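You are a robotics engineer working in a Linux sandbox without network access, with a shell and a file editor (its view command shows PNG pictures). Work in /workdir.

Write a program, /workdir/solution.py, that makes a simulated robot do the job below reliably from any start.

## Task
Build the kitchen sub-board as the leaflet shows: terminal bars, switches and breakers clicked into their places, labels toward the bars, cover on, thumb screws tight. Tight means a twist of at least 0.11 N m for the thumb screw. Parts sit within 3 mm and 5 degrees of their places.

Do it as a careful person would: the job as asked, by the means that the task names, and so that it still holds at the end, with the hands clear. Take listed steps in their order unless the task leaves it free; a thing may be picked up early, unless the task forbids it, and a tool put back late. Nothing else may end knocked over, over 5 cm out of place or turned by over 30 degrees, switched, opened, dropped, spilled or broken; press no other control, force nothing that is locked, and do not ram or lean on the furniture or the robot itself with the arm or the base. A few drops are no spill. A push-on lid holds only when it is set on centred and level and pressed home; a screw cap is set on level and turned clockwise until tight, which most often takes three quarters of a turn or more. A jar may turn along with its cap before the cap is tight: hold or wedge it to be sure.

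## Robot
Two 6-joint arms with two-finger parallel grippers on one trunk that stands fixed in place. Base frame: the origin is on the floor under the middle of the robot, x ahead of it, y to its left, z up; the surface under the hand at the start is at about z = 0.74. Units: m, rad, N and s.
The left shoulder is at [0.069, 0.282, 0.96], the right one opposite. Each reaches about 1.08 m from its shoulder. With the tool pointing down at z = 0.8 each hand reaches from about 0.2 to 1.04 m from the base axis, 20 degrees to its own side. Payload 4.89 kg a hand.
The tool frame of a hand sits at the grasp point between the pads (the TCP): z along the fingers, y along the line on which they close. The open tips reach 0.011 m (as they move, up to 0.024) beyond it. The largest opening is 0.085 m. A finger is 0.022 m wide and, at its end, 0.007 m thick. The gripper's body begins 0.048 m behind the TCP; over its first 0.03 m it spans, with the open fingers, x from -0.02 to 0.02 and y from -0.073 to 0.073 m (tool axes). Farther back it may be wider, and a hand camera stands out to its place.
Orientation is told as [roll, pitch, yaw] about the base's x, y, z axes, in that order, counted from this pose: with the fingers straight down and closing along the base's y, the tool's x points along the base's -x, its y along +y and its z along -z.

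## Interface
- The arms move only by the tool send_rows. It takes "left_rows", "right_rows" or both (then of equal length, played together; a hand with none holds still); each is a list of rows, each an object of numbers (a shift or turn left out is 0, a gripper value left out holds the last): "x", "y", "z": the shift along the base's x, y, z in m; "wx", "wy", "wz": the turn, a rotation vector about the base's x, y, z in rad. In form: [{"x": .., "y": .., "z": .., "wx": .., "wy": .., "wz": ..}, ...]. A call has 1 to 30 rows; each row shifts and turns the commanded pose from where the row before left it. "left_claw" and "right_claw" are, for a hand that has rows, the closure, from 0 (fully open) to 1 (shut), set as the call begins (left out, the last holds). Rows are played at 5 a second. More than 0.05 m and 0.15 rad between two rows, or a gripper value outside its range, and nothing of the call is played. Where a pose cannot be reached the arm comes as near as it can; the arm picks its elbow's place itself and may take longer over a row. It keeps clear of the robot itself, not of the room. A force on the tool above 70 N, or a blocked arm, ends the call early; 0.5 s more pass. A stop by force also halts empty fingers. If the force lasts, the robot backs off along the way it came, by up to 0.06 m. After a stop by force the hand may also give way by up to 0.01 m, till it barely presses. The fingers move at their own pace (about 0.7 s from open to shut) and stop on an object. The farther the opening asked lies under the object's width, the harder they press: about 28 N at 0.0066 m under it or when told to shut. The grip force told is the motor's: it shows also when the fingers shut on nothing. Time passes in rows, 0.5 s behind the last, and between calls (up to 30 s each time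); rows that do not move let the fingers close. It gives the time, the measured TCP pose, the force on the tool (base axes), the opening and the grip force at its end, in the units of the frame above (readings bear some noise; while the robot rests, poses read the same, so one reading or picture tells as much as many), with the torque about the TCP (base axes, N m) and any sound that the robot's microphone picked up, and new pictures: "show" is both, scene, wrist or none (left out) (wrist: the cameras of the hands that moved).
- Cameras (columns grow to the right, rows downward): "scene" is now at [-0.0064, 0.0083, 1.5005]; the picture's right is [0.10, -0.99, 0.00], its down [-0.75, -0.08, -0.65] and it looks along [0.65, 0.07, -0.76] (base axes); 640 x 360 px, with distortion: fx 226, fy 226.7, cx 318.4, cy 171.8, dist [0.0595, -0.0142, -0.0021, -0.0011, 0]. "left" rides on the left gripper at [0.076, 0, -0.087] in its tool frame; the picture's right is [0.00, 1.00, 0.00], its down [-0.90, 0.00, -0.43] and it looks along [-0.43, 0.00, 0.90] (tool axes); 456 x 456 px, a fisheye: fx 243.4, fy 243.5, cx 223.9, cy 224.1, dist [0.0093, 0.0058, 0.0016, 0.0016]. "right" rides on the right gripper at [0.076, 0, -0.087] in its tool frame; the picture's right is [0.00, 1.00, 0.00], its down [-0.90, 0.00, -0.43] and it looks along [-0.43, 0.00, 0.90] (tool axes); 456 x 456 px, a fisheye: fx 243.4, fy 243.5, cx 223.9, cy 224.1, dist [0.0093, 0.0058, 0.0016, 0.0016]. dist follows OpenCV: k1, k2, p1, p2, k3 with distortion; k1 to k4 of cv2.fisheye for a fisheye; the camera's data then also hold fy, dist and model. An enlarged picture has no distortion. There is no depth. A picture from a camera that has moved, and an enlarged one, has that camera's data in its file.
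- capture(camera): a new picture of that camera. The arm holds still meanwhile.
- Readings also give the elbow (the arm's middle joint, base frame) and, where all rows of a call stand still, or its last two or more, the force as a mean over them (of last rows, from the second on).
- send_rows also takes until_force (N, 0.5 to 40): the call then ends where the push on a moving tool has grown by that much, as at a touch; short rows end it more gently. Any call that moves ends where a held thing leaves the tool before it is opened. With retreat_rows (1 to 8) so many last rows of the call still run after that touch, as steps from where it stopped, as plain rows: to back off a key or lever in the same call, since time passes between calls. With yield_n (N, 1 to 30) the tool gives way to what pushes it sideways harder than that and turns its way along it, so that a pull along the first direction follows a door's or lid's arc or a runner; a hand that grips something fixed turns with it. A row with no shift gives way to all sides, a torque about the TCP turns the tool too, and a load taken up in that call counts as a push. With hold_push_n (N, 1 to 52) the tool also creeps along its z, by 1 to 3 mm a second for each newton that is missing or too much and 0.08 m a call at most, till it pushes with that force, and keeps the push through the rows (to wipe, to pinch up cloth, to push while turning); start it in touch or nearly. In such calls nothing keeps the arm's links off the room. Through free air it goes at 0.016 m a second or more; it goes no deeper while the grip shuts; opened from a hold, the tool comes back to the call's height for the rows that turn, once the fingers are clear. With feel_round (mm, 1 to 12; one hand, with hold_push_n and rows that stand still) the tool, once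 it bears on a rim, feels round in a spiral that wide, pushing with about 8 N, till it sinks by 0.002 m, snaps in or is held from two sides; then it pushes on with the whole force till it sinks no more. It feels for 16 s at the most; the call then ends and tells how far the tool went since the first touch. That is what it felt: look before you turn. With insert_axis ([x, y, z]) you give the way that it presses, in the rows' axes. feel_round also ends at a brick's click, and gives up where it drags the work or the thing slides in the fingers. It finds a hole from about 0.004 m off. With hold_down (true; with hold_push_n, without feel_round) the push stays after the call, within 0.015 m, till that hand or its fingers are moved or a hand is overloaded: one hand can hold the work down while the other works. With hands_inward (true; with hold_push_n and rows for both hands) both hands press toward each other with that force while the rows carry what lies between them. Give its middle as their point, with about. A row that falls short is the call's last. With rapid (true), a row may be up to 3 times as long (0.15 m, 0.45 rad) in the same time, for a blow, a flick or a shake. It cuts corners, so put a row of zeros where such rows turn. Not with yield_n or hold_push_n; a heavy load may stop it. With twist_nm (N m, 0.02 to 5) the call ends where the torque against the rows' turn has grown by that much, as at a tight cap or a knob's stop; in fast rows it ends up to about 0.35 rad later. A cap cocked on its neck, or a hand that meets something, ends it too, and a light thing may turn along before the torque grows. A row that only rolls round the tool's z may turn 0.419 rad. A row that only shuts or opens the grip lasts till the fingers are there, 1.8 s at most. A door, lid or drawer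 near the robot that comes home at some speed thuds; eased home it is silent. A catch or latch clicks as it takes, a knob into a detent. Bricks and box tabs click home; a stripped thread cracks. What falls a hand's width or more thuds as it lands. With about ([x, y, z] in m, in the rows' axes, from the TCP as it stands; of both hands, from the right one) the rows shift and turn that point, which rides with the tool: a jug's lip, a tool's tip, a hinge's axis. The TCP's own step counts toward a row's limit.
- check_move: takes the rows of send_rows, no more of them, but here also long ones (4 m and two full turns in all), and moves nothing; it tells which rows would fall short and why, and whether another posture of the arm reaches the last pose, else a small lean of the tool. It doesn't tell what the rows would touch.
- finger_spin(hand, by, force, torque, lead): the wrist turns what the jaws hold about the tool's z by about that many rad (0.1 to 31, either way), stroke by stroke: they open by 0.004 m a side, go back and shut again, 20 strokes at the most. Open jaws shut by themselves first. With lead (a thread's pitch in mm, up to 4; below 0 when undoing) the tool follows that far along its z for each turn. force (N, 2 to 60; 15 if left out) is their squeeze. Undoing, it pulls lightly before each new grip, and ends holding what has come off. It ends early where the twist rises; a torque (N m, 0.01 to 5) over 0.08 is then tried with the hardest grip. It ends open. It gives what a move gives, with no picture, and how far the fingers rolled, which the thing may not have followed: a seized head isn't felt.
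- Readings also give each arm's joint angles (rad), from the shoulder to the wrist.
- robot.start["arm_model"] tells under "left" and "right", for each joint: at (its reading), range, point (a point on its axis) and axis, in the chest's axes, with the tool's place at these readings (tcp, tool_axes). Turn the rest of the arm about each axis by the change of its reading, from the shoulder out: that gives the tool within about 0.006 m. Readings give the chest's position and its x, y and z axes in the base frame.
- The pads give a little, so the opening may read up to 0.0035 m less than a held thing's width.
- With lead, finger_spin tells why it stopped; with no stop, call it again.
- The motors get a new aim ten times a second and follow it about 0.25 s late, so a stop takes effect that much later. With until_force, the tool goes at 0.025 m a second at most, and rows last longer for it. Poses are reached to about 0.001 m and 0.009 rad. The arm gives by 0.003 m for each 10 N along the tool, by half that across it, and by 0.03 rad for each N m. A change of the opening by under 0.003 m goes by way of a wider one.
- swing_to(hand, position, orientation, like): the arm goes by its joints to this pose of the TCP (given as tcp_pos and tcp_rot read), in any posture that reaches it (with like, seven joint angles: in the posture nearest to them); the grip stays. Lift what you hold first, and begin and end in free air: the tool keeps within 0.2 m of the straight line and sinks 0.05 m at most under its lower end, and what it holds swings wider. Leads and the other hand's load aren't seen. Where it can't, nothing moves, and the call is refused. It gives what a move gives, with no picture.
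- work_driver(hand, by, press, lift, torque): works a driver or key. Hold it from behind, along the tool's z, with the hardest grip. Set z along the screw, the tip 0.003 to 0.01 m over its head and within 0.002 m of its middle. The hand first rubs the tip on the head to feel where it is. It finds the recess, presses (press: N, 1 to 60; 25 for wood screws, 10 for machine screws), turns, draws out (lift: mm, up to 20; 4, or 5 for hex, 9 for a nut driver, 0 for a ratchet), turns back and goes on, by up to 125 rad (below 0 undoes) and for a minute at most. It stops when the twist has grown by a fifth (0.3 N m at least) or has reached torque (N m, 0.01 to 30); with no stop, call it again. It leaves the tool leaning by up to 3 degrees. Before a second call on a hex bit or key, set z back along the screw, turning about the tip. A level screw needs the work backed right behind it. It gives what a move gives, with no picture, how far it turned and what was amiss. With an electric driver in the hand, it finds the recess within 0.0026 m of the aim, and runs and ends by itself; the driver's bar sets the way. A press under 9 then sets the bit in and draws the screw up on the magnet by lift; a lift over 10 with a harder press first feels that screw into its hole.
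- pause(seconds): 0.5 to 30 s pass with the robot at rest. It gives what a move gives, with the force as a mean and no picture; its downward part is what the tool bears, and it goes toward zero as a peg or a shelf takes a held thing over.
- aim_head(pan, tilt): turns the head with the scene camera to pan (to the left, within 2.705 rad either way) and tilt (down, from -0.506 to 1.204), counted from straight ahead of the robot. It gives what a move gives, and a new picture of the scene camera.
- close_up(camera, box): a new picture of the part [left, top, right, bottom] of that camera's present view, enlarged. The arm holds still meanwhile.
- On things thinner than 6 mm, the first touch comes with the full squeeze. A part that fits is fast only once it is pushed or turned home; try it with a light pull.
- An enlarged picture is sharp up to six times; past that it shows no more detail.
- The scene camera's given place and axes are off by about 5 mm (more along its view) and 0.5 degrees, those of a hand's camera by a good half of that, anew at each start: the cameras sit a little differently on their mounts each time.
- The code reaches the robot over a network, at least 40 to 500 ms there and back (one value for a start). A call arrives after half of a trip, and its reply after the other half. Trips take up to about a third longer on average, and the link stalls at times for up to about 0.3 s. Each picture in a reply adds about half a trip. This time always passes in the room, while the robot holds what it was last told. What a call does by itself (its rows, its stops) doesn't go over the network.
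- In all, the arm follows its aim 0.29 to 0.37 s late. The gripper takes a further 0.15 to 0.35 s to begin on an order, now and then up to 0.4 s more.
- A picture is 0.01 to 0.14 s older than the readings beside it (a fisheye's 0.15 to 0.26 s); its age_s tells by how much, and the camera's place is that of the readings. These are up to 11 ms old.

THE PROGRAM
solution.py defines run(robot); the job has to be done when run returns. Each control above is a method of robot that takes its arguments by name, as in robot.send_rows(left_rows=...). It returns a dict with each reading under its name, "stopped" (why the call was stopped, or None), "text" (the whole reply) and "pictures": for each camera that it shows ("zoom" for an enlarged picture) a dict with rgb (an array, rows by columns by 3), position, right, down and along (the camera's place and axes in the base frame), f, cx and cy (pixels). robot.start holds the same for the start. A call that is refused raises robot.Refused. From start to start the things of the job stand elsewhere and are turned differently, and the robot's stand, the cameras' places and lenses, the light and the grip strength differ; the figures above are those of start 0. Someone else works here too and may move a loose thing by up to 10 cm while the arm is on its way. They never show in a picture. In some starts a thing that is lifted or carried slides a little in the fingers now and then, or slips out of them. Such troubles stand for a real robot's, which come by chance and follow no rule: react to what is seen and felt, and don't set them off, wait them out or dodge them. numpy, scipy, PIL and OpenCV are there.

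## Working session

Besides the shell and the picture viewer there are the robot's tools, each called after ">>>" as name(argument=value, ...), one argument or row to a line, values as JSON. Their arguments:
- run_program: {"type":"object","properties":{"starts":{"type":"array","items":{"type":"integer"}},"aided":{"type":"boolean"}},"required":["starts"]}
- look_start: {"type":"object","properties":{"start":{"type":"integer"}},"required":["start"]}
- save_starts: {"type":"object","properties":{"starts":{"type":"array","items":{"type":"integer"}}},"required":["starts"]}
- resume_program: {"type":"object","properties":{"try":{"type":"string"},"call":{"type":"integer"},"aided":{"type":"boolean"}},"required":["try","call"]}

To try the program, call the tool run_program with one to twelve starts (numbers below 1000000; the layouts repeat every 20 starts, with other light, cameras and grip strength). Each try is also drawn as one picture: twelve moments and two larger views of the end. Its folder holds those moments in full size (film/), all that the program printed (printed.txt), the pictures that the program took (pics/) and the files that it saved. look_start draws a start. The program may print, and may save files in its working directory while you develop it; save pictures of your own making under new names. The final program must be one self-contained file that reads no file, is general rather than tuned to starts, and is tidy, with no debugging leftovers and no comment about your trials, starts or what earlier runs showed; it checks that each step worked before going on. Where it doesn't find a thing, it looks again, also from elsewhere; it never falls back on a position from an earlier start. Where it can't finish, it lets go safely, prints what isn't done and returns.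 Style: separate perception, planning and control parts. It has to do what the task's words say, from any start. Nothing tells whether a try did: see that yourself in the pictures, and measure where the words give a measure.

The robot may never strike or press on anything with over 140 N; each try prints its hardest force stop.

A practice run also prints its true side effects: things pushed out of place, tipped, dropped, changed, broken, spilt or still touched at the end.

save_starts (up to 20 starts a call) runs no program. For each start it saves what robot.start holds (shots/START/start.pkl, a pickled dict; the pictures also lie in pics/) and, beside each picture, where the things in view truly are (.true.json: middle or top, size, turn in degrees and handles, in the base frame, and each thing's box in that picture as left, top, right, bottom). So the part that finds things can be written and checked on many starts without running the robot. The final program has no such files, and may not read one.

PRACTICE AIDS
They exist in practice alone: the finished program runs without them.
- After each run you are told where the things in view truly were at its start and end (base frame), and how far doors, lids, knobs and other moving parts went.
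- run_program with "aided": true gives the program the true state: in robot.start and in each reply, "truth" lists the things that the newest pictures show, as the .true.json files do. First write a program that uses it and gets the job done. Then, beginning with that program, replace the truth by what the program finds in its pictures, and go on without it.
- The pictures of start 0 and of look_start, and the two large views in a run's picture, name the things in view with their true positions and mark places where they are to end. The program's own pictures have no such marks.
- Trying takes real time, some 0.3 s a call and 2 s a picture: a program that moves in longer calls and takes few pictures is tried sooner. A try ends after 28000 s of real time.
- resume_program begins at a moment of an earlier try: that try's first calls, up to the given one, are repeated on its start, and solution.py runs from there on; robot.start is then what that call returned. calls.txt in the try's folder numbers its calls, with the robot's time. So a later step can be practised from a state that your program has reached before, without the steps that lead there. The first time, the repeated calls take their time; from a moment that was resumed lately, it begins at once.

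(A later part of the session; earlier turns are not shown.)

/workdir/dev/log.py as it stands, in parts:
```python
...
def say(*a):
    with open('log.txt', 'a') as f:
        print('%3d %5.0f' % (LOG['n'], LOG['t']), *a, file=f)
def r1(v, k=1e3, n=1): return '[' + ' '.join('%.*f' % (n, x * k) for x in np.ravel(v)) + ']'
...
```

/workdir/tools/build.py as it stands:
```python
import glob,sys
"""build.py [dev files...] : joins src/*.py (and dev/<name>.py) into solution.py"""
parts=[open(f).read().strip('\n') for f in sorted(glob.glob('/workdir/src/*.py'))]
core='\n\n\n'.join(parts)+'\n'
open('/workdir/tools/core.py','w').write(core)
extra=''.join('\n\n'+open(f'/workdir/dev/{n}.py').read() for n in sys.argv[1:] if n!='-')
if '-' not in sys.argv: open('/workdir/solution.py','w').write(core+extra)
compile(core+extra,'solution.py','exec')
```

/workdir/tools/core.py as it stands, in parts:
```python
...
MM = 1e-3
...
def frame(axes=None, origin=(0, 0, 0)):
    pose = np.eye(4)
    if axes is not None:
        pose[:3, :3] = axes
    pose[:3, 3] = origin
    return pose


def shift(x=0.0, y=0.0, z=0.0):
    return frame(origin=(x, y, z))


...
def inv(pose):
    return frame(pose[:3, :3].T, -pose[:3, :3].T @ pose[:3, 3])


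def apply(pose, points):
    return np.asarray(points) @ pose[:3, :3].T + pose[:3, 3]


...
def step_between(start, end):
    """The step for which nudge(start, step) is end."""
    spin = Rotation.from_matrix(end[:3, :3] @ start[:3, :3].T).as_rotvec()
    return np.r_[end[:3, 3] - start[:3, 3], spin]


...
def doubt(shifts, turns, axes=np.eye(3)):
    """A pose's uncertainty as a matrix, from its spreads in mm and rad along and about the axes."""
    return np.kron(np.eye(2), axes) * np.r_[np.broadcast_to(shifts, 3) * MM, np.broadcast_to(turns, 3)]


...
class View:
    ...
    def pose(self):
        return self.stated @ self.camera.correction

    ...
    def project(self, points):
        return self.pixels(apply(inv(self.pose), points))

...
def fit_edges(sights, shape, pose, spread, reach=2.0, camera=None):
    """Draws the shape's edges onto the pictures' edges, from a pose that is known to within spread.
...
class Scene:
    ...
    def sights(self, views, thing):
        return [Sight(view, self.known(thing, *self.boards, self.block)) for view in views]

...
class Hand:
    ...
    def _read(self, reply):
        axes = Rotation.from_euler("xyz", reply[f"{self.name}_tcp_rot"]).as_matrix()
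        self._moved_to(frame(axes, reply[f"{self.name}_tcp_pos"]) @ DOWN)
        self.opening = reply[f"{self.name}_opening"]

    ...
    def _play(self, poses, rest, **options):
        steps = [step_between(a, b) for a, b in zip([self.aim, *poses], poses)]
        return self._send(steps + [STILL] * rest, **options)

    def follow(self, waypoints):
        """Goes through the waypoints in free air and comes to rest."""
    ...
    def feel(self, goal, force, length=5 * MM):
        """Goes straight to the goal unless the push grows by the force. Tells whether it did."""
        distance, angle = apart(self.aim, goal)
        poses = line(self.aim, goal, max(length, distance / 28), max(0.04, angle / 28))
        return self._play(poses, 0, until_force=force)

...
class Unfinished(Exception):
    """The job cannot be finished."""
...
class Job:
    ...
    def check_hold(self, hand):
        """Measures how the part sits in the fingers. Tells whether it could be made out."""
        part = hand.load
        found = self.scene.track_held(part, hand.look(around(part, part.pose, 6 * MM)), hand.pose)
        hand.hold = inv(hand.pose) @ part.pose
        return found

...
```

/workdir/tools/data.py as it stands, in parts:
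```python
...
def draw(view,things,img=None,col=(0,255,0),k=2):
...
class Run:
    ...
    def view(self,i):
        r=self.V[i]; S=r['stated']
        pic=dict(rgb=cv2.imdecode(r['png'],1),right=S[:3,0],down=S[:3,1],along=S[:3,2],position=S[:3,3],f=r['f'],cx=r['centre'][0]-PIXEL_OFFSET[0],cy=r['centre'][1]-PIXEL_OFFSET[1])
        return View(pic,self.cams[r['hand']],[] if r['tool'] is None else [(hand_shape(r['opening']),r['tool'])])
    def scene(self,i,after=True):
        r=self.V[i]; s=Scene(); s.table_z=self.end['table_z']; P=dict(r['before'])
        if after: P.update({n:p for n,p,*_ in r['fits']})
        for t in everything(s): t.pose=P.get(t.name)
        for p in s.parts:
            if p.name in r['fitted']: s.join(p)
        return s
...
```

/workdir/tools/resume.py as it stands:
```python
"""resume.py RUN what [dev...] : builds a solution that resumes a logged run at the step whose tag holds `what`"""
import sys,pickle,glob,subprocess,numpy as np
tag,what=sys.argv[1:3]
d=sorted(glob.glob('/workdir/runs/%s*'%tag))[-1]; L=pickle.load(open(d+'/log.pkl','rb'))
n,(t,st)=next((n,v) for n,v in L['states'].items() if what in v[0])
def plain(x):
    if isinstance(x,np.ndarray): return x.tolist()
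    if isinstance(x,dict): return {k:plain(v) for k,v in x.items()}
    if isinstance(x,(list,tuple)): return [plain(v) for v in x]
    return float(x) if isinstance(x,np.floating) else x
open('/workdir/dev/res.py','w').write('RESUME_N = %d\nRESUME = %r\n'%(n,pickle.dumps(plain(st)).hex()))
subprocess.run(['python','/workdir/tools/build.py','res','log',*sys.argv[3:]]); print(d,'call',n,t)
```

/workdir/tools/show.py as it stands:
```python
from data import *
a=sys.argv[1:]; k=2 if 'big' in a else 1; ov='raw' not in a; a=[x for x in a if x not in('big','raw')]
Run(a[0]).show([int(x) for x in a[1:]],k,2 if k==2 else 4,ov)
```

```bash
cd /workdir; grep -v "claw\|see .*breaker\|see .* break" runs/015_start205/log.txt | cut -c1-170 | sed -n 1,175p
```

```text
153     0   JOIN blue terminal bar [-0.0 0.3 0.6 1.1 -1.9 1.3]
153     0   JOIN green terminal bar [0.6 1.0 1.9 13.2 3.4 -2.0]
153     0   JOIN main switch [-0.2 -0.0 -1.6 -2.3 -11.2 1.9]
153     0   JOIN trip switch [0.1 0.1 -1.6 -0.5 -1.8 0.6]
153     0 == fitting the hob breaker
153     0   plan right seat w45/59 tcp [6 0 68] z [0.00 0.00 -1.00] lean 0.00/0.00 roll 1.6/-1.8 3s
159   444     r 2 {'until_force': 4} [593.3 -312.6 848.5] F [-0 -1 0] Tz 0.02 w58.5 g0  
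160   447     r 7 {'until_force': 4} [593.9 -311.7 816.0] F [-0 1 -0] Tz 0.01 w58.5 g0  
162   452     r 6 {'until_force': 8} [594.0 -312.3 841.3] F [1 0 -1] Tz 0.00 w44.5 g20  
165   462   held True [-0.1 0.2 0.5] [-2 2 -3]
166   462   see back box v3 e0.86 c0.70 s0.7 [497.6 -1.4 775.0] y107.4 t0.0 | true d[0.6 -0.4 -0.0] y107 t0
168   470     r 18 {'until_force': 4} [506.0 18.4 841.6] F [-0 0 -1] Tz -0.01 w44.5 g21  
169   470   held True [-0.1 -0.0 -0.0] [0 -2 -1]
170   470   see back box v5 e0.83 c0.68 s0.6 [497.5 -1.3 775.0] y107.4 t0.1 | true d[0.5 -0.3 -0.0] y107 t0
171   473     r 2 {'until_force': 4} [506.6 16.1 841.5] F [1 1 -0] Tz 0.08 w44.5 g21  
172   476     r 11 {'until_force': 22.0} [506.1 16.2 829.9] F [-0 0 -1] Tz -0.08 w44.5 g21 10: F changed by as much as was asked; t snap
173   478     r 7 {'until_force': 5} [506.1 16.1 830.0] F [-0 0 -2] Tz -0.03 w44.5 g21 4: F changed by as much as was asked; th 
173   478   push True [-0.5 0.0 -1.6 0.6 -1.0 1.5]
177   482   see back box v6 e0.79 c0.74 s0.8 [497.6 -1.3 775.3] y107.4 t0.1 | true d[0.6 -0.3 0.3] y107 t0
177   482   JOIN hob breaker [-0.7 -0.0 -0.3 -1.6 2.3 0.6]
177   482 == fitting the oven breaker
177   482   plan right seat w45/59 tcp [6 0 68] z [0.00 0.00 -1.00] lean 0.00/0.00 roll 1.5/-1.9 2s
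181   496   see oven brea v7 e0.87 c0.77 s1.0 [736.2 -249.9 785.4] y-91.7 t0.2 | true d[0.2 -0.9 -1.6] y-92 t0
183   499   see oven brea v8 e0.91 c0.74 s1.0 [735.8 -249.7 785.6] y-91.6 t0.2 | true d[-0.2 -0.7 -1.4] y-92 t0
184   501     r 2 {'until_force': 4} [735.9 -256.0 848.3] F [0 0 -0] Tz 0.01 w58.8 g0  
185   503     r 7 {'until_force': 4} [736.2 -255.1 815.0] F [0 0 0] Tz 0.00 w58.8 g0  
187   507     r 6 {'until_force': 8} [736.0 -255.7 841.5] F [1 1 -1] Tz 0.00 w45.2 g21  
190   517   see oven brea v9 e0.97 c0.71 s0.8 [503.4 29.2 892.1] y107.7 t2.7 | true d[0.4 0.2 -1.9] y108 t2
190   517   held True [2.6 0.1 8.3] [-2 57 -2]
191   517   see back box v10 e0.88 c0.69 s0.6 [497.6 -1.4 774.8] y107.4 t0.0 | true d[0.6 -0.4 -0.2] y107 t0
193   521   see oven brea v11 e0.97 c0.69 s0.8 [504.1 28.3 901.6] y107.2 t0.8 | true d[1.1 -0.7 -1.4] y107 t1
193   521   held True [-0.1 -0.0 0.1] [2 0 -0]
194   521   see back box v12 e0.84 c0.71 s0.6 [497.8 -1.5 774.9] y107.4 t0.0 | true d[0.8 -0.5 -0.1] y107 t0
196   529     r 19 {'until_force': 4} [499.9 38.2 849.6] F [-0 -0 -2] Tz -0.01 w44.7 g21  
197   529   see oven brea v13 e0.97 c0.63 s0.9 [503.1 30.2 812.2] y107.1 t1.2 | true d[1.1 -0.8 -1.8] y107 t1
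197   529   held True [-0.0 -0.0 0.0] [1 -1 1]
198   529   see back box v14 e0.79 c0.71 s0.7 [497.6 -1.4 775.1] y107.4 t0.1 | true d[0.6 -0.4 0.1] y107 t0
199   532     r 2 {'until_force': 4} [500.3 35.9 849.9] F [1 -0 -1] Tz -0.03 w44.7 g21  
200   535     r 11 {'until_force': 22.0} [499.7 36.5 832.2] F [1 1 -6] Tz -0.05 w44.7 g21 11: F changed by as much as was asked; t snap
201   536     r 7 {'until_force': 5} [499.9 36.5 832.3] F [-1 -0 0] Tz -0.05 w44.7 g21 2: F changed by as much as was asked; th 
201   536   push True [-0.6 0.8 -6.8 3.4 5.0 -5.0]
205   542   see back box v15 e0.79 c0.70 s0.8 [497.9 -1.3 775.0] y107.4 t0.1 | true d[0.9 -0.3 -0.0] y107 t0
205   542   see oven brea v15 e0.85 c0.63 s1.0 [503.2 28.7 801.1] y107.3 t1.3 | true d[1.2 -0.3 -0.9] y107 t0
205   542   JOIN oven breaker [-0.3 -0.0 0.0 -1.1 6.9 -1.5]
205   542 == fitting the socket breaker
205   542   plan right seat w45/59 tcp [6 0 68] z [0.00 0.00 -1.00] lean 0.00/0.00 roll 1.7/-1.9 2s
209   557   see socket br v16 e0.97 c0.76 s1.0 [592.2 -369.4 785.8] y-91.8 t0.1 | true d[0.2 -0.4 -1.2] y-92 t0
211   559   see socket br v17 e0.93 c0.76 s1.0 [592.4 -369.3 785.8] y-91.8 t0.2 | true d[0.4 -0.3 -1.2] y-92 t0
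212   562     r 2 {'until_force': 4} [591.5 -376.3 849.9] F [0 1 0] Tz -0.02 w58.7 g0  
213   564     r 7 {'until_force': 4} [591.2 -376.5 816.6] F [1 -1 0] Tz -0.03 w58.7 g0  
215   568     r 6 {'until_force': 8} [591.2 -376.2 841.5] F [-0 -0 -1] Tz 0.03 w44.9 g20  
218   578   see socket br v18 e0.94 c0.70 s0.8 [498.2 45.0 900.0] y107.6 t0.2 | true d[1.2 0.0 -2.0] y107 t0
218   578   held True [0.3 -0.1 0.7] [1 4 -0]
219   578   see back box v19 e0.87 c0.68 s0.5 [497.4 -1.6 774.9] y107.4 t0.1 | true d[0.4 -0.6 -0.1] y107 t0
221   586     r 18 {'until_force': 4} [494.7 54.6 841.7] F [0 0 -0] Tz 0.05 w44.9 g21  
222   586   see socket br v20 e0.94 c0.61 s0.8 [498.0 47.3 810.1] y107.5 t0.2 | true d[1.0 0.3 -1.9] y107 t0
222   586   held True [-0.1 -0.0 -0.0] [1 -1 1]
223   586   see back box v21 e0.81 c0.67 s0.5 [497.6 -1.0 775.3] y107.4 t0.1 | true d[0.6 0.0 0.3] y107 t0
224   589     r 1 {'until_force': 4} [495.0 53.6 841.5] F [-0 -0 -2] Tz 0.04 w44.9 g21  
225   592     r 11 {'until_force': 22.0} [494.5 54.3 829.9] F [-4 1 -4] Tz -0.02 w44.9 g21 9: F changed by as much as was asked; th snap
226   594     r 7 {'until_force': 5} [494.7 54.1 830.1] F [-3 -0 0] Tz 0.05 w44.9 g21 4: F changed by as much as was asked; th 
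226   594   push True [-0.5 1.0 -2.8 -0.6 6.5 -0.9]
230   599   see back box v22 e0.80 c0.66 s0.7 [497.7 -1.1 775.1] y107.4 t0.1 | true d[0.7 -0.1 0.1] y107 t0
230   599   see socket br v22 e0.88 c0.58 s1.0 [497.5 46.3 801.1] y107.5 t0.4 | true d[0.5 0.3 -0.9] y107 t0
230   599   JOIN socket breaker [0.6 -0.1 -0.1 -0.2 -7.4 1.0]
230   599 == fitting the light breaker
230   599   plan right seat w45/59 tcp [6 0 68] z [0.00 0.00 -1.00] lean 0.01/0.00 roll 1.6/-1.9 3s
234   616   see light bre v23 e0.92 c0.78 s1.0 [734.2 -312.0 786.2] y-91.8 t0.1 | true d[0.2 -1.0 -0.8] y-92 t0
236   618   see light bre v24 e0.91 c0.74 s1.0 [734.1 -312.0 786.1] y-91.7 t0.1 | true d[0.1 -1.0 -0.9] y-92 t0
237   621     r 2 {'until_force': 4} [734.4 -318.0 848.8] F [0 -1 1] Tz -0.01 w59.2 g0  
238   623     r 7 {'until_force': 4} [734.5 -318.3 815.5] F [0 1 0] Tz -0.02 w59.2 g0  
240   627     r 6 {'until_force': 8} [734.2 -317.8 840.8] F [1 0 -0] Tz 0.00 w44.8 g21  
241   631     r 24 {} [711.5 -282.6 931.6] F [0 0 -1] Tz 0.01 w0.3 g16 8: the held thing left the tool; the com 
241   631 !! insert it slipped in the fingers
241   631   RECOVER
262   681   see back box v** e0.77 c0.65 s1.0 [497.5 -2.0 775.3] y107.4 t0.1 | true d[0.5 -1.0 0.3] y107 t0
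262   681   see light bre v**** e0.22 c0.22 s1.0 [732.1 -261.3 890.8] y-93.9 t16.5 | true d[-4.9 50.7 103.8] y-91 t0
262   681   see cover v**** e0.80 c0.78 s1.0 [588.4 402.7 777.7] y-109.1 t0.9 | true d[0.4 -0.3 1.7] y-109 t0
262   681   see first thu v***** e0.81 c0.78 s1.0 [613.2 179.7 753.1] y17.7 t1.7 | true d[0.2 -1.3 -0.9] y143 t0
262   681   see second th v***** e0.81 c0.65 s1.0 [859.5 334.4 752.8] y13.4 t4.3 | true d[0.5 -0.6 -1.2] y56 t0
262   681   FIND
268   699   spot light bre e0.86 c0.68 s1.0 [737.6 -312.4 786.2] y-90.9 t0.1 | true d[0.6 -0.4 -0.8] y-91 t0 5s
268   699   plan right seat w45/59 tcp [6 0 68] z [0.00 0.00 -1.00] lean 0.00/0.00 roll 1.6/-1.9 1s
271   713   see light bre v36 e0.94 c0.69 s1.0 [737.2 -312.8 786.3] y-90.8 t0.5 | true d[0.2 -0.8 -0.7] y-91 t0
273   715   see light bre v37 e0.91 c0.66 s1.0 [737.1 -312.7 786.1] y-90.8 t0.1 | true d[0.1 -0.7 -0.9] y-91 t0
274   717     r 2 {'until_force': 4} [737.9 -318.6 848.8] F [0 0 0] Tz 0.01 w59.2 g0  
275   720     r 7 {'until_force': 4} [737.6 -317.4 815.2] F [0 1 -0] Tz 0.00 w59.2 g0  
277   724     r 6 {'until_force': 8} [736.8 -318.7 840.4] F [-0 0 -2] Tz 0.01 w44.7 g20  
278   727     r 24 {} [722.6 -296.1 930.1] F [0 -1 0] Tz -0.01 w0.0 g15 7: the held thing left the tool; the com 
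278   727 !! insert it slipped in the fingers
278   727   RECOVER
298   775   see back box v** e0.78 c0.65 s1.0 [497.4 -1.9 775.2] y107.3 t0.1 | true d[0.4 -0.9 0.2] y107 t0
298   775   see light bre v**** e0.13 c0.02 s0.4 [723.3 -291.3 901.0] y-101.2 t0.4 | true d[-7.7 22.7 114.0] y-91 t0
298   775   see cover v**** e0.82 c0.77 s1.0 [588.4 402.8 778.0] y-109.1 t1.0 | true d[0.4 -0.2 2.0] y-109 t0
298   775   see first thu v***** e0.83 c0.76 s1.0 [613.0 179.8 753.2] y17.7 t1.7 | true d[-0.0 -1.2 -0.8] y143 t0
298   775   see second th v****** e0.78 c0.69 s1.0 [859.2 334.1 753.0] y13.4 t4.3 | true d[0.2 -0.9 -1.0] y56 t0
298   775   FIND
304   791   spot light bre e0.84 c0.66 s1.0 [731.5 -314.1 786.4] y-91.0 t0.4 | true d[0.5 -0.1 -0.6] y-91 t0 5s
304   791   plan right seat w45/59 tcp [6 0 68] z [0.00 0.00 -1.00] lean 0.01/0.00 roll 1.6/-1.9 1s
307   804   see light bre v49 e0.93 c0.70 s1.0 [731.2 -314.2 786.4] y-90.9 t0.5 | true d[0.2 -0.2 -0.6] y-91 t0
309   806   see light bre v50 e0.95 c0.70 s1.0 [731.1 -314.6 786.1] y-90.8 t0.2 | true d[0.1 -0.6 -0.9] y-91 t0
310   808     r 2 {'until_force': 4} [731.2 -320.4 848.8] F [1 -0 0] Tz 0.06 w58.3 g0  
311   810     r 7 {'until_force': 4} [730.1 -321.0 816.8] F [1 -0 -0] Tz 0.01 w58.3 g0  
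313   814     r 6 {'until_force': 8} [731.0 -321.0 841.3] F [-0 0 -0] Tz 0.01 w44.6 g21  
316   824   see light bre v51 e0.97 c0.61 s0.9 [491.3 64.3 886.5] y107.5 t1.4 | true d[0.3 0.3 -1.5] y107 t1
316   824   held True [2.3 0.1 13.9] [0 16 -1]
317   824   see back box v52 e0.84 c0.65 s0.5 [497.7 -1.1 775.4] y107.5 t0.0 | true d[0.7 -0.1 0.4] y107 t0
319   828   see light bre v53 e0.96 c0.66 s0.9 [492.2 61.7 900.5] y107.5 t1.4 | true d[1.2 -0.3 -1.5] y107 t0
319   828   held True [0.1 -0.0 0.2] [1 3 -1]
320   828   see back box v54 e0.83 c0.60 s0.5 [497.7 -1.4 775.2] y107.4 t0.0 | true d[0.7 -0.4 0.2] y107 t0
322   836     r 18 {'until_force': 4} [489.1 71.2 856.3] F [0 1 -1] Tz -0.01 w44.6 g21  
323   836   see light bre v55 e0.96 c0.63 s0.9 [491.6 65.0 811.4] y107.4 t1.7 | true d[0.6 0.0 -1.6] y107 t0
323   836   held True [-0.1 -0.0 -0.0] [0 -1 1]
324   836   see back box v56 e0.73 c0.67 s0.5 [497.7 -1.2 775.0] y107.4 t0.1 | true d[0.7 -0.2 0.0] y107 t0
325   839     r 2 {'until_force': 4} [489.4 68.7 855.8] F [1 0 -1] Tz 0.00 w44.6 g21  
326   842     r 11 {'until_force': 22.0} [490.0 68.7 834.5] F [-3 -0 19] Tz -0.05 w44.6 g21  snap
327   845     r 7 {'until_force': 5} [490.0 68.7 834.5] F [-2 -1 9] Tz -0.04 w44.6 g21  
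328   846     r 11 {'until_force': 7} [489.9 68.6 834.6] F [-1 -1 -1] Tz -0.02 w44.6 g20 5: F changed by as much as was asked; th 
328   846   push False [-0.5 0.1 -11.3 4.0 -0.4 0.6]
329   848     r 5 {'until_force': 4} [489.9 68.8 836.0] F [-1 -1 2] Tz 0.06 w44.6 g21 2: F changed by as much as was asked; th 
330   849     r 4 {} [489.9 68.7 840.4] F [-2 -0 -2] Tz -0.02 w44.6 g21  pop
331   849   see light bre v57 e0.97 c0.61 s0.8 [492.7 62.6 807.6] y107.3 t2.0 | true d[0.7 -0.4 -1.4] y107 t0
331   849   held True [-0.1 -0.0 -10.9] [2 5 1]
332   849   see back box v58 e0.72 c0.65 s0.5 [497.7 -1.5 774.8] y107.2 t0.0 | true d[0.7 -0.5 -0.2] y107 t0
333   853     r 1 {'until_force': 4} [489.8 70.2 844.8] F [0 -1 -1] Tz 0.04 w44.6 g22  
334   853   see light bre v59 e0.97 c0.60 s0.8 [493.0 64.1 810.5] y107.3 t2.2 | true d[1.0 0.1 -1.5] y107 t1
334   853   held True [0.0 -0.0 -0.1] [0 -1 -0]
335   853   see back box v60 e0.73 c0.63 s0.5 [498.1 -1.4 775.2] y107.4 t0.2 | true d[1.1 -0.4 0.2] y107 t0
336   856     r 2 {'until_force': 4} [489.8 68.5 844.3] F [-2 2 -0] Tz 0.02 w44.6 g21  
337   859     r 10 {'until_force': 25.08} [489.9 68.7 829.7] F [-3 1 1] Tz -0.02 w44.6 g21 10: F changed by as much as was asked; t snap
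338   861     r 7 {'until_force': 5} [490.2 68.1 829.8] F [-4 0 1] Tz 0.01 w44.6 g21 4: F changed by as much as was asked; th 
338   861   push True [-0.5 -0.3 -5.2 8.4 6.8 -2.0]
342   866   see back box v61 e0.74 c0.64 s0.7 [498.0 -1.3 775.1] y107.4 t0.1 | true d[1.0 -0.3 0.1] y107 t0
342   866   see light bre v61 e0.85 c0.60 s1.0 [492.7 62.5 801.1] y107.4 t2.3 | true d[0.7 -0.5 -0.9] y107 t0
342   866   JOIN light breaker [-0.7 0.0 -0.1 1.4 4.9 -0.2]
342   866 == fitting the cover
342   866   plan left seat w13/27 tcp [0 37 64] z [0.00 0.00 -1.00] lean 0.02/0.00 roll 1.0/-0.7 1s
346   882   see cover v62 e0.85 c0.75 s0.9 [587.6 402.4 777.4] y-109.0 t0.2 | true d[-0.4 -0.6 1.4] y-109 t0
348   884   see cover v63 e0.84 c0.74 s0.9 [587.5 402.9 776.9] y-109.1 t0.2 | true d[-0.5 -0.1 0.9] y-109 t0
349   886     l 2 {'until_force': 4} [621.4 389.6 833.6] F [-0 0 0] Tz -0.03 w27.3 g0  
350   888     l 4 {'until_force': 4} [622.0 390.9 812.7] F [0 0 -0] Tz 0.02 w27.3 g0  
352   892     l 6 {'until_force': 8} [622.0 390.3 838.2] F [0 -0 -2] Tz -0.02 w13.8 g20  
355   902   see cover v64 e0.82 c0.72 s0.8 [500.2 -1.6 892.6] y107.3 t0.5 | true d[0.2 -0.6 0.6] y107 t0
355   902   held True [-0.6 0.4 -0.1] [-5 -1 1]
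356   902   see back box v65 e0.56 c0.53 s0.2 [497.5 -2.1 774.8] y106.8 t0.1 | true d[0.5 -1.1 -0.2] y107 t0
358   910     l 13 {'until_force': 4} [463.2 -11.9 862.1] F [0 1 -2] Tz -0.01 w13.8 g20  
359   910   see cover v66 e0.75 c0.68 s0.8 [499.2 -1.5 826.1] y106.7 t0.0 | true d[0.2 -0.5 0.1] y107 t0
359   910   held True [-0.1 0.0 -0.1] [3 1 0]
360   910   see back box v67 e0.67 c0.78 s0.3 [497.7 -2.1 774.7] y107.2 t0.0 | true d[0.7 -1.1 -0.3] y107 t0
361   912     l 1 {'until_force': 4} [461.9 -11.3 862.7] F [1 -0 -2] Tz -0.02 w13.8 g21  
362   914     l 29 {'until_force': 3.0} [462.9 -11.6 860.4] F [-0 -1 -2] Tz 0.00 w13.8 g20 5: F changed by as much as was asked; th 
363   916     l 2 {'until_force': 7} [462.0 -11.2 861.9] F [1 0 -3] Tz 0.02 w13.8 g21  
363   916   push False [0.1 1.6 24.3 -0.4 -1.5 1.6]
364   917     l 1 {'until_force': 4} [461.3 -13.0 862.5] F [1 -0 -2] Tz 0.00 w13.8 g20  
365   917   see cover v68 e0.79 c0.70 s0.8 [497.6 -2.7 826.7] y107.2 t0.0 | true d[-0.4 -0.7 0.7] y107 t0
365   917   held True [0.1 -0.1 0.1] [-2 -1 1]
366   917   see back box v69 e0.65 c0.80 s0.3 [498.0 -2.1 774.7] y107.2 t0.0 | true d[1.0 -1.1 -0.3] y107 t0
367   919     l 1 {'until_force': 4} [461.3 -12.9 862.5] F [-0 -0 -3] Tz 0.00 w13.8 g21  
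368   921     l 28 {'until_force': 3.21} [461.9 -12.4 859.9] F [-0 0 0] Tz -0.03 w13.8 g20 5: F changed by as much as was asked; th 
369   922     l 2 {'until_force': 7} [461.8 -12.2 862.6] F [-0 -1 -2] Tz 0.00 w13.8 g21  
369   922   push False [-0.6 0.7 24.9 -1.4 -3.4 1.1]
370   924     l 1 {'until_force': 4} [463.0 -12.5 862.1] F [-0 0 -1] Tz 0.00 w13.8 g21  
371   924   see cover v70 e0.78 c0.68 s0.8 [498.9 -1.9 825.7] y107.1 t0.0 | true d[-0.1 0.1 0.7] y107 t1
371   924   held True [-0.0 -0.1 0.0] [0 -1 1]
372   924   see back box v71 e0.73 c0.83 s0.3 [498.1 -2.0 774.8] y107.2 t0.0 | true d[1.1 -1.0 -0.2] y107 t0
373   926     l 1 {'until_force': 4} [462.6 -13.5 862.4] F [0 -1 -1] Tz 0.00 w13.8 g20  
374   928     l 29 {'until_force': 3.42} [462.3 -13.4 858.7] F [-0 -1 -2] Tz 0.03 w13.8 g21 7: F changed by as much as was asked; th 
375   930     l 3 {'until_force': 7} [462.7 -13.2 861.9] F [-1 -0 -2] Tz -0.07 w13.8 g21  
375   930   push False [0.2 -0.3 24.2 1.4 8.4 -4.7]
376   931     l 1 {'until_force': 4} [462.7 -13.2 862.4] F [-0 -0 -3] Tz -0.01 w13.8 g20  
377   931   see cover v72 e0.75 c0.67 s0.9 [499.0 -2.1 826.4] y107.6 t0.4 | true d[0.0 -0.1 0.4] y108 t2
377   931   held True [0.7 0.2 -0.1] [1 19 -1]
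378   931   see back box v73 e0.70 c0.76 s0.3 [498.1 -2.2 774.6] y107.4 t0.0 | true d[1.1 -1.2 -0.4] y107 t0
379   934     l 1 {'until_force': 4} [463.1 -11.3 862.0] F [0 1 -2] Tz 0.02 w13.8 g21  
380   936     l 29 {'until_force': 3.63} [463.1 -12.3 860.2] F [-0 0 -1] Tz 0.02 w13.8 g21 6: F changed by as much as was asked; th 
```

```bash
cd /workdir && grep -v "claw\|held True" runs/015_start205/log.txt | cut -c1-150 | awk '$1>=380' | grep "push\|==\|!!\|JOIN\|plan\|see cover\|see back" | sed -n 1,70p; cd tools; python show.py 205 65 67 73 75
```

```text
381   937   push False [-0.2 0.8 25.4 1.3 -4.0 2.6]
383   938   see cover v74 e0.76 c0.73 s0.8 [498.3 -2.4 826.7] y107.1 t0.0 | true d[0.3 -0.4 0.7] y107 t0
384   938   see back box v75 e0.68 c0.77 s0.3 [497.9 -1.9 774.8] y107.3 t0.0 | true d[0.9 -0.9 -0.2] y107 t0
387   950   push False [0.2 -0.4 24.5 -0.4 5.1 -3.3]
389   951   see cover v76 e0.73 c0.68 s0.8 [498.7 -3.0 827.5] y107.2 t0.0 | true d[-0.3 0.0 0.5] y107 t0
390   951   see back box v77 e0.74 c0.75 s0.3 [498.0 -2.2 774.6] y107.2 t0.0 | true d[1.0 -1.2 -0.4] y107 t0
393   958   push False [0.5 -1.2 24.9 2.4 -1.6 -1.0]
395   959   see cover v78 e0.79 c0.64 s0.8 [498.3 -2.1 827.2] y107.4 t1.6 | true d[0.3 -0.1 1.2] y107 t3
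396   959   see back box v79 e0.68 c0.72 s0.3 [498.0 -2.0 774.8] y107.2 t0.0 | true d[1.0 -1.0 -0.2] y107 t0
399   966   push False [-0.2 0.6 24.5 -3.2 -4.2 6.7]
401   967   see cover v80 e0.73 c0.68 s0.8 [499.5 -3.0 826.4] y107.1 t0.0 | true d[-0.5 0.0 0.4] y107 t0
402   967   see back box v81 e0.66 c0.76 s0.3 [498.1 -2.1 774.4] y107.3 t0.0 | true d[1.1 -1.1 -0.6] y107 t0
405   973   push False [-1.8 -1.5 25.4 -0.4 1.6 -4.3]
407   974   see cover v82 e0.76 c0.66 s0.8 [498.1 -3.2 826.0] y107.1 t0.0 | true d[0.1 -0.2 -0.0] y107 t1
408   974   see back box v83 e0.65 c0.79 s0.3 [497.9 -2.1 774.6] y107.2 t0.0 | true d[0.9 -1.1 -0.4] y107 t0
411   980   push False [1.7 -0.5 24.6 -2.0 4.5 -3.3]
413   981   see cover v84 e0.78 c0.67 s0.8 [498.3 -2.8 826.4] y107.6 t0.0 | true d[-0.7 -0.8 0.4] y108 t0
414   981   see back box v85 e0.65 c0.81 s0.3 [498.1 -2.3 774.6] y107.1 t0.0 | true d[1.1 -1.3 -0.4] y107 t0
416   989   push True [-1.8 0.6 1.0 1.4 -7.0 7.9]
420   995   see back box v86 e0.63 c0.61 s0.3 [497.9 -2.3 774.2] y107.0 t0.0 | true d[0.9 -1.3 -0.8] y107 t0
420   995   see cover v86 e0.90 c0.70 s0.9 [496.5 -2.0 802.6] y107.1 t2.7 | true d[-0.5 0.0 0.6] y107 t3
420   995 !! fit it is not in its seat
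440  1040   see back box v** e0.54 c0.64 s0.5 [497.8 -2.3 775.1] y107.4 t0.1 | true d[0.8 -1.3 0.1] y107 t0
440  1040   see cover v** e0.89 c0.71 s0.9 [497.5 -2.3 802.3] y107.3 t2.1 | true d[0.5 -0.3 0.3] y107 t3
440  1040   plan left seat w13/27 tcp [0 37 64] z [0.00 0.00 -1.00] lean 0.04/0.00 roll -0.7/-0.7 1s
444  1056   see cover v95 e0.79 c0.66 s0.8 [496.5 -2.2 803.0] y107.3 t2.3 | true d[-0.5 -0.2 1.0] y107 t3
446  1059   see cover v96 e0.87 c0.65 s0.8 [496.6 -1.9 802.4] y107.2 t2.8 | true d[-0.4 0.1 0.4] y107 t3
452  1069   see cover v97 e0.77 c0.66 s0.8 [498.1 -0.5 891.8] y107.5 t0.0 | true d[0.1 0.5 -0.2] y108 t1
453  1069   see back box v98 e0.56 c0.57 s0.3 [498.2 -2.3 774.4] y107.4 t0.0 | true d[1.2 -1.3 -0.6] y107 t0
456  1077   see cover v99 e0.77 c0.73 s0.8 [499.5 -3.2 826.0] y107.5 t0.0 | true d[-0.5 -0.2 -0.0] y108 t0
457  1077   see back box v100 e0.75 c0.75 s0.3 [498.2 -2.0 774.7] y107.4 t0.0 | true d[1.2 -1.0 -0.3] y107 t0
460  1083   push False [0.7 -0.7 25.1 -1.0 -4.4 1.0]
462  1084   see cover v101 e0.75 c0.75 s0.8 [499.5 -2.2 826.2] y107.4 t0.0 | true d[-0.5 -0.2 0.2] y108 t0
463  1084   see back box v102 e0.74 c0.75 s0.3 [498.2 -2.2 774.7] y107.5 t0.0 | true d[1.2 -1.2 -0.3] y107 t0
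466  1090   push False [-0.3 0.8 24.5 -2.3 3.7 -1.7]
468  1091   see cover v103 e0.78 c0.67 s0.8 [498.4 -2.4 826.3] y107.5 t0.0 | true d[-0.6 -0.4 0.3] y107 t1
469  1091   see back box v104 e0.74 c0.77 s0.3 [498.0 -2.0 774.4] y107.2 t0.0 | true d[1.0 -1.0 -0.6] y107 t0
472  1097   push False [0.5 -0.9 25.0 0.5 -1.2 3.1]
474  1098   see cover v105 e0.74 c0.69 s0.8 [498.6 -1.8 827.3] y107.4 t0.0 | true d[-0.4 0.2 0.3] y107 t0
475  1098   see back box v106 e0.69 c0.78 s0.3 [497.9 -1.9 774.7] y107.2 t0.0 | true d[0.9 -0.9 -0.3] y107 t0
478  1104   push False [0.6 1.0 24.8 1.3 -0.8 0.3]
480  1105   see cover v107 e0.72 c0.70 s0.8 [498.6 -2.9 826.5] y107.1 t0.0 | true d[-0.4 0.1 0.5] y107 t0
481  1105   see back box v108 e0.71 c0.79 s0.3 [498.0 -2.2 774.7] y107.3 t0.0 | true d[1.0 -1.2 -0.3] y107 t0
484  1112   push False [-1.6 -0.8 25.0 4.2 0.2 -5.5]
486  1114   see cover v109 e0.72 c0.62 s0.8 [498.6 -1.7 827.1] y107.0 t3.0 | true d[-0.4 0.3 1.1] y107 t4
487  1114   see back box v110 e0.72 c0.70 s0.3 [498.3 -2.3 774.6] y107.5 t0.0 | true d[1.3 -1.3 -0.4] y107 t0
490  1120   push False [0.9 -1.1 24.5 1.2 -1.5 3.4]
492  1121   see cover v111 e0.71 c0.69 s0.8 [499.0 -2.3 826.5] y107.8 t0.0 | true d[0.0 -0.3 0.5] y108 t0
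493  1121   see back box v112 e0.70 c0.73 s0.3 [498.2 -2.3 774.6] y107.4 t0.0 | true d[1.2 -1.3 -0.4] y107 t0
496  1127   push False [-0.5 1.8 24.6 -1.8 3.2 -3.0]
498  1128   see cover v113 e0.72 c0.64 s0.8 [499.1 -2.3 826.9] y107.9 t0.0 | true d[0.1 -0.3 0.9] y108 t0
499  1128   see back box v114 e0.69 c0.71 s0.3 [498.2 -2.5 774.4] y107.3 t0.0 | true d[1.2 -1.5 -0.6] y107 t0
502  1134   push False [-0.6 -1.1 25.0 -2.8 -3.0 0.9]
504  1135   see cover v115 e0.76 c0.68 s0.8 [498.7 -2.6 826.0] y107.4 t0.0 | true d[-0.3 0.4 -0.0] y108 t0
505  1135   see back box v116 e0.73 c0.81 s0.2 [498.1 -2.0 774.7] y107.3 t0.0 | true d[1.1 -1.0 -0.3] y107 t0
508  1141   push False [1.2 0.2 24.2 -0.4 6.3 1.5]
510  1142   see cover v117 e0.72 c0.68 s0.8 [499.1 -1.7 826.1] y107.4 t0.0 | true d[0.1 0.3 0.1] y108 t0
511  1142   see back box v118 e0.75 c0.79 s0.2 [498.2 -2.0 774.6] y107.4 t0.0 | true d[1.2 -1.0 -0.4] y107 t0
513  1151   push True [-2.1 0.7 1.2 -1.1 -8.8 -0.3]
517  1156   see back box v119 e0.64 c0.69 s0.3 [497.7 -2.4 774.2] y107.0 t0.0 | true d[0.7 -1.4 -0.8] y107 t0
517  1156   see cover v119 e0.91 c0.65 s0.9 [496.4 -2.0 802.4] y107.2 t2.9 | true d[-0.6 0.0 0.4] y107 t3
517  1156 !! fit it is not in its seat
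536  1200   see back box v** e0.52 c0.63 s0.5 [497.8 -2.3 775.4] y107.4 t0.1 | true d[0.8 -1.3 0.4] y107 t0
536  1200   see cover v** e0.88 c0.71 s0.9 [497.5 -2.8 802.7] y107.4 t2.5 | true d[0.5 -0.8 0.7] y107 t3
536  1200   plan right seat w13/27 tcp [0 37 64] z [0.00 0.00 -1.00] lean 0.04/0.00 roll 1.3/1.3 1s
539  1214   see cover v128 e0.88 c0.73 s0.9 [497.0 -2.6 801.4] y107.5 t2.9 | true d[0.0 -0.6 -0.6] y107 t3
541  1216   see cover v129 e0.85 c0.69 s0.8 [497.0 -2.5 801.3] y107.5 t3.0 | true d[0.0 -0.5 -0.7] y107 t3
547  1226   see cover v130 e0.85 c0.75 s0.8 [498.4 -2.0 893.2] y107.4 t0.0 | true d[0.4 -1.0 -0.8] y107 t0
548  1226   see back box v131 e0.61 c0.57 s0.3 [498.3 -1.3 774.1] y107.2 t0.0 | true d[1.3 -0.3 -0.9] y107 t0
551  1234   see cover v132 e0.75 c0.75 s0.8 [498.7 -0.8 827.1] y107.4 t0.0 | true d[0.7 -0.8 -0.9] y107 t1
```

View /workdir/view/a.png

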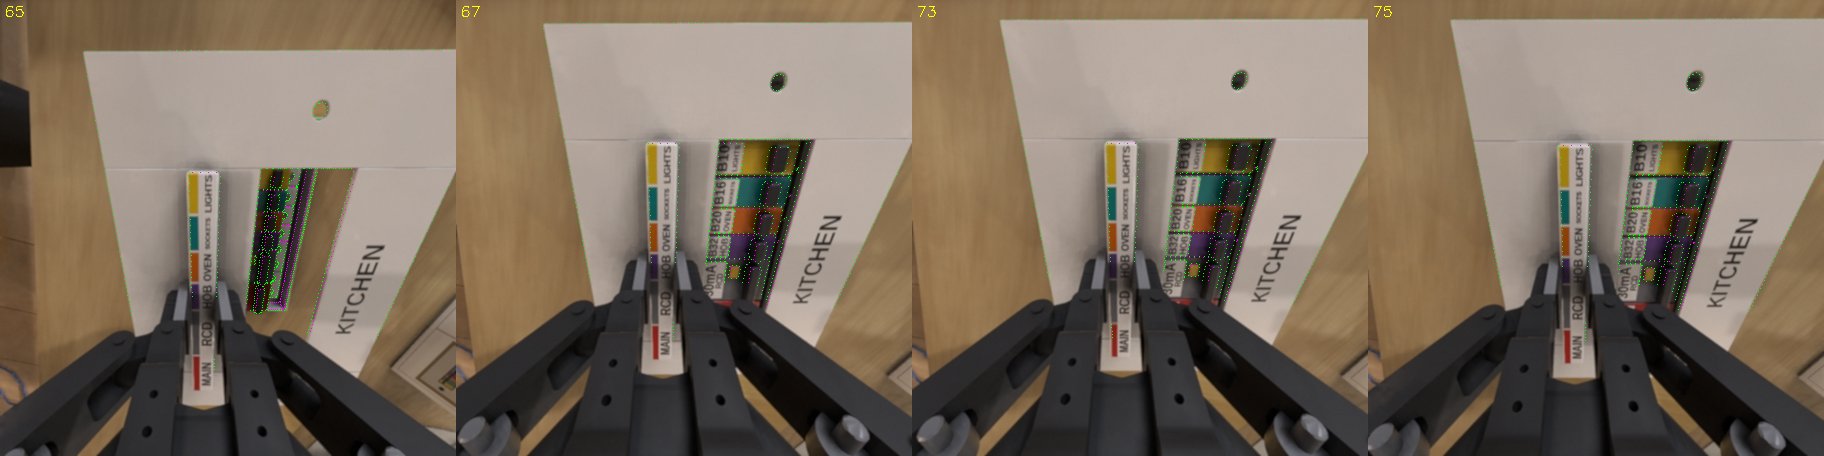

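```bash
cd /workdir/tools && cat > t4.py <<'E'
from data import *
R=Run(205)
ims=[]
for i in (69,86):
    v=R.view(i); s=R.scene(i)
    im=draw(v,[s.box,s.parts[8]],k=4); raw=draw(v,[],k=4)
    c=v.project(apply(s.box.pose,(0.05,-0.014,0.09)))*4; x,y=int(c[0]),int(c[1])
    x=np.clip(x,300,im.shape[1]-300); y=np.clip(y,400,im.shape[0]-400)
    ims+= [im[y-400:y+400,x-300:x+300]]
    print(v.f,v.size,apply(inv(s.box.pose),v.pose[:3,3])*1e3)
cv2.imwrite('/workdir/view/a.png',np.hstack(ims)[...,::-1])
s0=R.scene(61); print(s0.box.pose[:3,3]*1e3)
for i in (67,69,71,73,75):
    v=R.view(i); s=R.scene(i); sg=s.sights([v],s.box)
    for name,d in (('tight',doubt((1.5,1.5,0.8),(0.002,0.002,0.01))),('zfree',doubt((3,3,5),(0.002,0.002,0.01))),('free',doubt((3,3,5),(0.03,0.03,0.02)))):
        f=fit_edges(sg,s.box.shape,s0.box.pose,d,2); print(i,name,step_between(frame(),inv(s0.box.pose)@f.pose)*1e3,'%.2f'%f.edges,'nose',(apply(inv(s0.box.pose)@f.pose,(0,-0.014,0.0915))-(0,-0.014,0.0915))*1e3)
E
python t4.py
```

```text
209.8 [456 456] [ 74.96  39.24 210.38]
219.2 [456 456] [ 86.66  40.97 213.57]
[498.02  -1.33 739.64]
67 tight [-0.62  0.55  0.17 -0.15 -0.09 -0.53] 0.73 nose [-0.64  0.56  0.17]
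67 zfree [-0.55  0.7   0.49 -0.11 -0.05 -0.58] 0.70 nose [-0.56  0.71  0.5 ]
67 free [  0.45   0.45   0.34  -1.9  -10.18   5.07] 0.69 nose [-0.41  0.62  0.36]
69 tight [-0.64  0.47  0.48 -0.07 -0.07 -1.18] 0.69 nose [-0.67  0.48  0.48]
69 zfree [-0.39  0.8   1.15  0.01 -0.01 -0.92] 0.66 nose [-0.4   0.8   1.15]
69 free [ 0.54  1.85  1.4  10.35 -8.68  1.62] 0.68 nose [-0.23  0.9   1.24]
71 tight [-0.57  0.28  0.16 -0.03 -0.02 -2.76] 0.74 nose [-0.61  0.28  0.16]
71 zfree [-0.43  0.57  0.7   0.05  0.02 -2.64] 0.73 nose [-0.46  0.57  0.7 ]
71 free [-0.68  0.85  0.77  3.2   2.88 -4.09] 0.74 nose [-0.48  0.56  0.72]
73 tight [-0.54  0.51  0.21  0.04 -0.04  0.78] 0.71 nose [-0.53  0.51  0.21]
73 zfree [-0.35  0.79  0.74  0.15  0.08  0.37] 0.70 nose [-0.34  0.78  0.74]
73 free [  1.26   2.51   1.16  18.89 -15.92   9.31] 0.65 nose [-0.06  0.78  0.87]
75 tight [-0.38  0.54  0.35 -0.05 -0.04 -2.19] 0.69 nose [-0.41  0.54  0.35]
75 zfree [-0.09  0.85  0.95  0.   -0.08 -3.92] 0.72 nose [-0.15  0.85  0.95]
75 free [ 0.75  1.6   1.02  7.2  -8.49 -3.98] 0.75 nose [-0.09  0.94  0.91]
```

View /workdir/view/a.png

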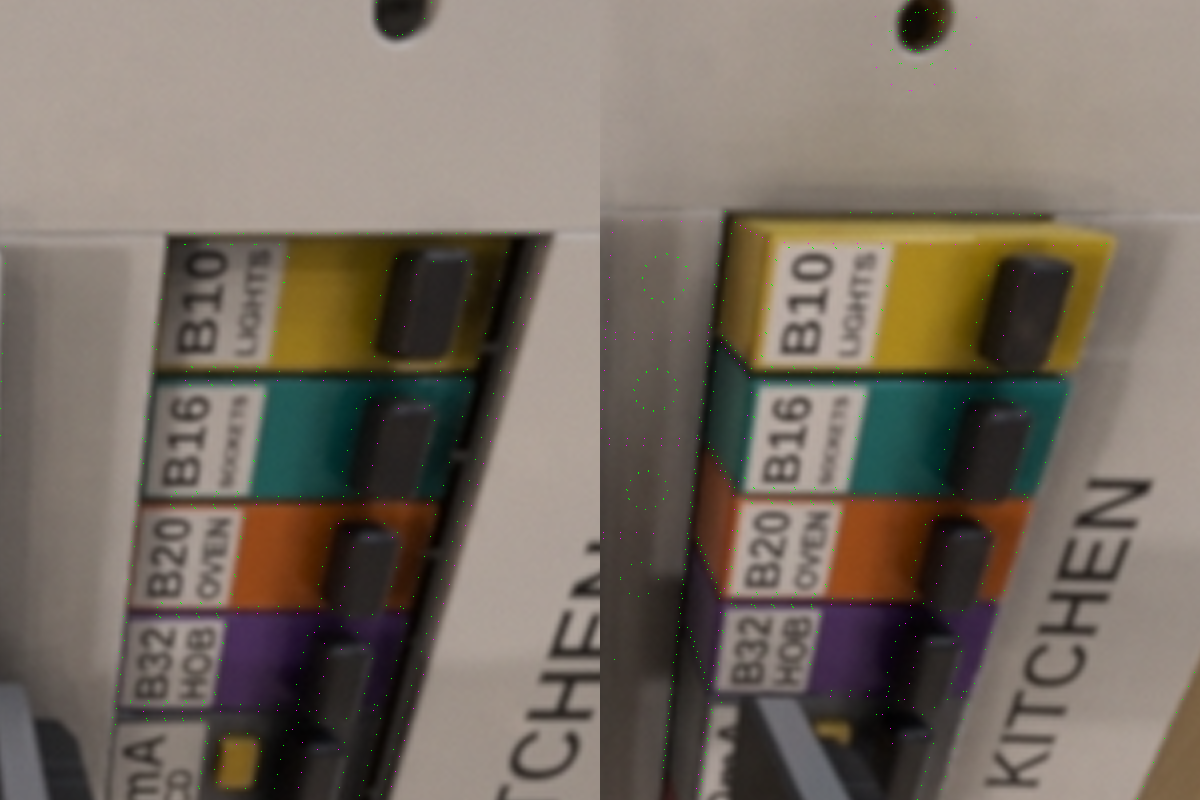

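```bash
cd /workdir && cat > dev/cov1.py <<'E'
def _scan(self, hand, goal, attempt):
    part = hand.load; box = self.scene.box; R = box.pose[:3, :3]
    def at(dx, dy, z): return shift(*R @ np.array([dx, dy, z]) * MM) @ box.pose @ part.seat @ inv(hand.hold)
    def rel():
        s = step_between(part.seat, inv(box.pose) @ hand.pose @ hand.hold); c = apply(inv(box.pose) @ hand.pose @ hand.hold, (0, -0.014, 0.036)) - (0, -0.014, 0.071)
        return r1(c) + r1(s[3:], n=0)
    def reset(dx, dy):
        hand.feel(shift(z=(27 * MM + at(0, 0, 0)[2, 3] - hand.aim[2, 3])) @ hand.aim, 7, 2 * MM)
        self.check_hold(hand)
        hand.follow([at(dx, dy, 27)])
    say('BOX', r1(box.pose[:3, 3]))
    for dy in (-0.5, 0.5, 1.5, 2.5):
        for dx in (-0.5, 0.5, 1.5, 2.5):
            reset(dx, dy)
            st = hand.feel(at(dx, dy, 15), 3, 1 * MM)
            say('SCAN', dx, dy, 'BLOCK' if st else 'free', rel())
    for dx, dy in ((-1, -1), (3, 0), (1, 3.2)):
        reset(dx, dy)
        st = hand.feel(at(dx, dy, 15), 3, 1 * MM); say('DITHER from', dx, dy, st, rel())
        a = np.sqrt(np.arange(29) / 28); c = shift(z=-1.5 * MM) @ hand.aim
        poses = [shift(*(2.8 * MM * k * np.array([np.cos(k * 19), np.sin(k * 19), 0]))) @ c for k in a]
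        hand._play(poses[:1], 1); say('   pre', rel())
        st = hand._play(poses[1:], 0, until_force=4); say('   spiral', st, rel())
        st = hand.feel(shift(z=-8 * MM) @ hand.aim, 4, 1 * MM); say('   down', st, rel())
    for dx, dy in ((-1, -1), (3, 0), (1, 3.2)):
        reset(dx, dy)
        hand.feel(at(dx, dy, 15), 3, 1 * MM); say('FEEL from', dx, dy, rel())
        o = hand.robot.send_rows(**{hand.name + '_rows': [{}] * 3}, hold_push_n=3, feel_round=4); hand._read(o); hand.aim = hand.pose
        say('   ', o['text'].split('\n')[0][:300], o['stopped'], rel())
    reset(1.2, 1.6)
    raise Unfinished('x')
Job.push_home = _scan
Job.withdraw = lambda self: None
E
python tools/resume.py 015_start205 'the cover' cov1
```

```text
/workdir/runs/015_start205 call 342 fitting the cover
```

>>> resume_program(
  try="015_start205",
  call=342,
  aided=true,
)

```text
start 205: the program ran to its end; ended at 868 s after 2 calls; force stops 1, the hardest at 72 N; side effects: sb lights on the floor; picture: runs/016_start205/film.png
truly, at the start (base frame, m): sub-board back box middle [0.497, -0.001, 0.775], turned 107.0 degrees; sub-board cover middle [0.588, 0.403, 0.776], turned -109.0 degrees; red main switch middle [0.752, -0.46, 0.784], turned 9.0 degrees; grey trip switch middle [0.633, -0.423, 0.787], turned -107.0 degrees; purple hob breaker middle [0.594, -0.307, 0.787], turned -92.0 degrees; orange oven breaker middle [0.736, -0.249, 0.787], turned -92.0 degrees; teal socket breaker middle [0.592, -0.369, 0.787], turned -92.0 degrees; yellow light breaker middle [0.734, -0.311, 0.787], turned -92.0 degrees; blue terminal bar middle [0.752, -0.057, 0.752], turned 172.0 degrees; green terminal bar middle [0.827, 0.416, 0.758], turned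 -55.0 degrees; thumb screw middle [0.613, 0.181, 0.754], turned 143.0 degrees; thumb screw middle [0.859, 0.335, 0.754], turned 56.0 degrees; sub-board parts board middle [0.664, -0.309, 0.744], turned -92.0 degrees; sub-board parts board middle [0.642, 0.385, 0.753], turned -109.0 degrees
truly, at the end (base frame, m): sub-board back box middle [0.497, -0.001, 0.775], turned 107.0 degrees; sub-board cover middle [0.588, 0.403, 0.776], turned -109.0 degrees; red main switch middle [0.529, -0.055, 0.804], turned 107.0 degrees; grey trip switch middle [0.523, -0.012, 0.806], turned 107.0 degrees; purple hob breaker middle [0.508, 0.011, 0.803], turned 107.0 degrees; orange oven breaker middle [0.516, 0.032, 0.806], turned 107.0 degrees; teal socket breaker middle [0.491, 0.064, 0.798], turned 109.0 degrees; yellow light breaker middle [0.024, 0.832, 0.009], turned -177.0 degrees; blue terminal bar middle [0.457, -0.058, 0.777], turned -73.0 degrees; green terminal bar middle [0.432, 0.022, 0.777], turned -72.0 degrees; thumb screw middle [0.613, 0.181, 0.754], turned 143.0 degrees; thumb screw middle [0.859, 0.335, 0.754], turned 56.0 degrees; sub-board parts board middle [0.642, 0.385, 0.753], turned -109.0 degrees
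truly, parts that move: brown spares box tuck flap turns from 90 (shut) to 0 (open) degrees: -0 at the start, -0 to -0 on the way, -0 at the end; brown spares box lid turns from 90 (shut) to 0 (open) degrees: -0 at the start, -0 to -0 on the way, -0 at the end
fitting the cover: there is no free way
fitting the cover: there is no free way
fitting the cover: there is no free way
fitting the cover: there is no free way
fitting the cover: there is no free way
fitting the cover: there is no free way
fitting the cover: there is no free way
fitting the cover: there is no free way
Given up: fitting the cover
Not done: fitting the cover; fitting the first thumb screw; fitting the second thumb screw; tightening the first thumb screw; tightening the second thumb screw
```

```bash
cd /workdir && ls runs/015_start205 runs/016_start205; head -5 runs/015_start205/calls.txt | cut -c1-200; wc -l runs/01[456]_start205/calls.txt; sed -n '148,158p' runs/015_start205/calls.txt | cut -c1-150; sed -n '1,4p;340,346p' runs/016_start205/calls.txt | cut -c1-150;  sed -n '148,153p' runs/014_start205/calls.txt | cut -c1-150
```

```text
runs/015_start205:
calls.txt
film
film.png
log.pkl
log.txt
pics
printed.txt
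solution.py

runs/016_start205:
calls.txt
film
film.png
log.pkl
log.txt
pics
printed.txt
solution.py
1 3.8 s send_rows
2 6.4 s send_rows
3 6.6 s close_up
4 10.0 s send_rows
5 10.3 s close_up
  501 runs/014_start205/calls.txt
  770 runs/015_start205/calls.txt
  344 runs/016_start205/calls.txt
 1615 total
148 425.8 s send_rows
149 427.3 s send_rows
150 429.1 s send_rows
151 429.4 s close_up
152 429.9 s capture
153 430.3 s capture
154 437.7 s send_rows
155 439.9 s send_rows
156 440.2 s close_up
157 442.3 s send_rows
158 442.7 s close_up
1 3.8 s send_rows
2 6.4 s send_rows
3 6.6 s close_up
4 10.0 s send_rows
340 864.7 s send_rows
341 866.4 s send_rows
342 866.7 s close_up
343 867.2 s capture
344 867.7 s capture
148 430.2 s send_rows
149 431.9 s send_rows
150 433.7 s send_rows
151 434.0 s close_up
152 444.1 s send_rows
153 449.8 s send_rows
```

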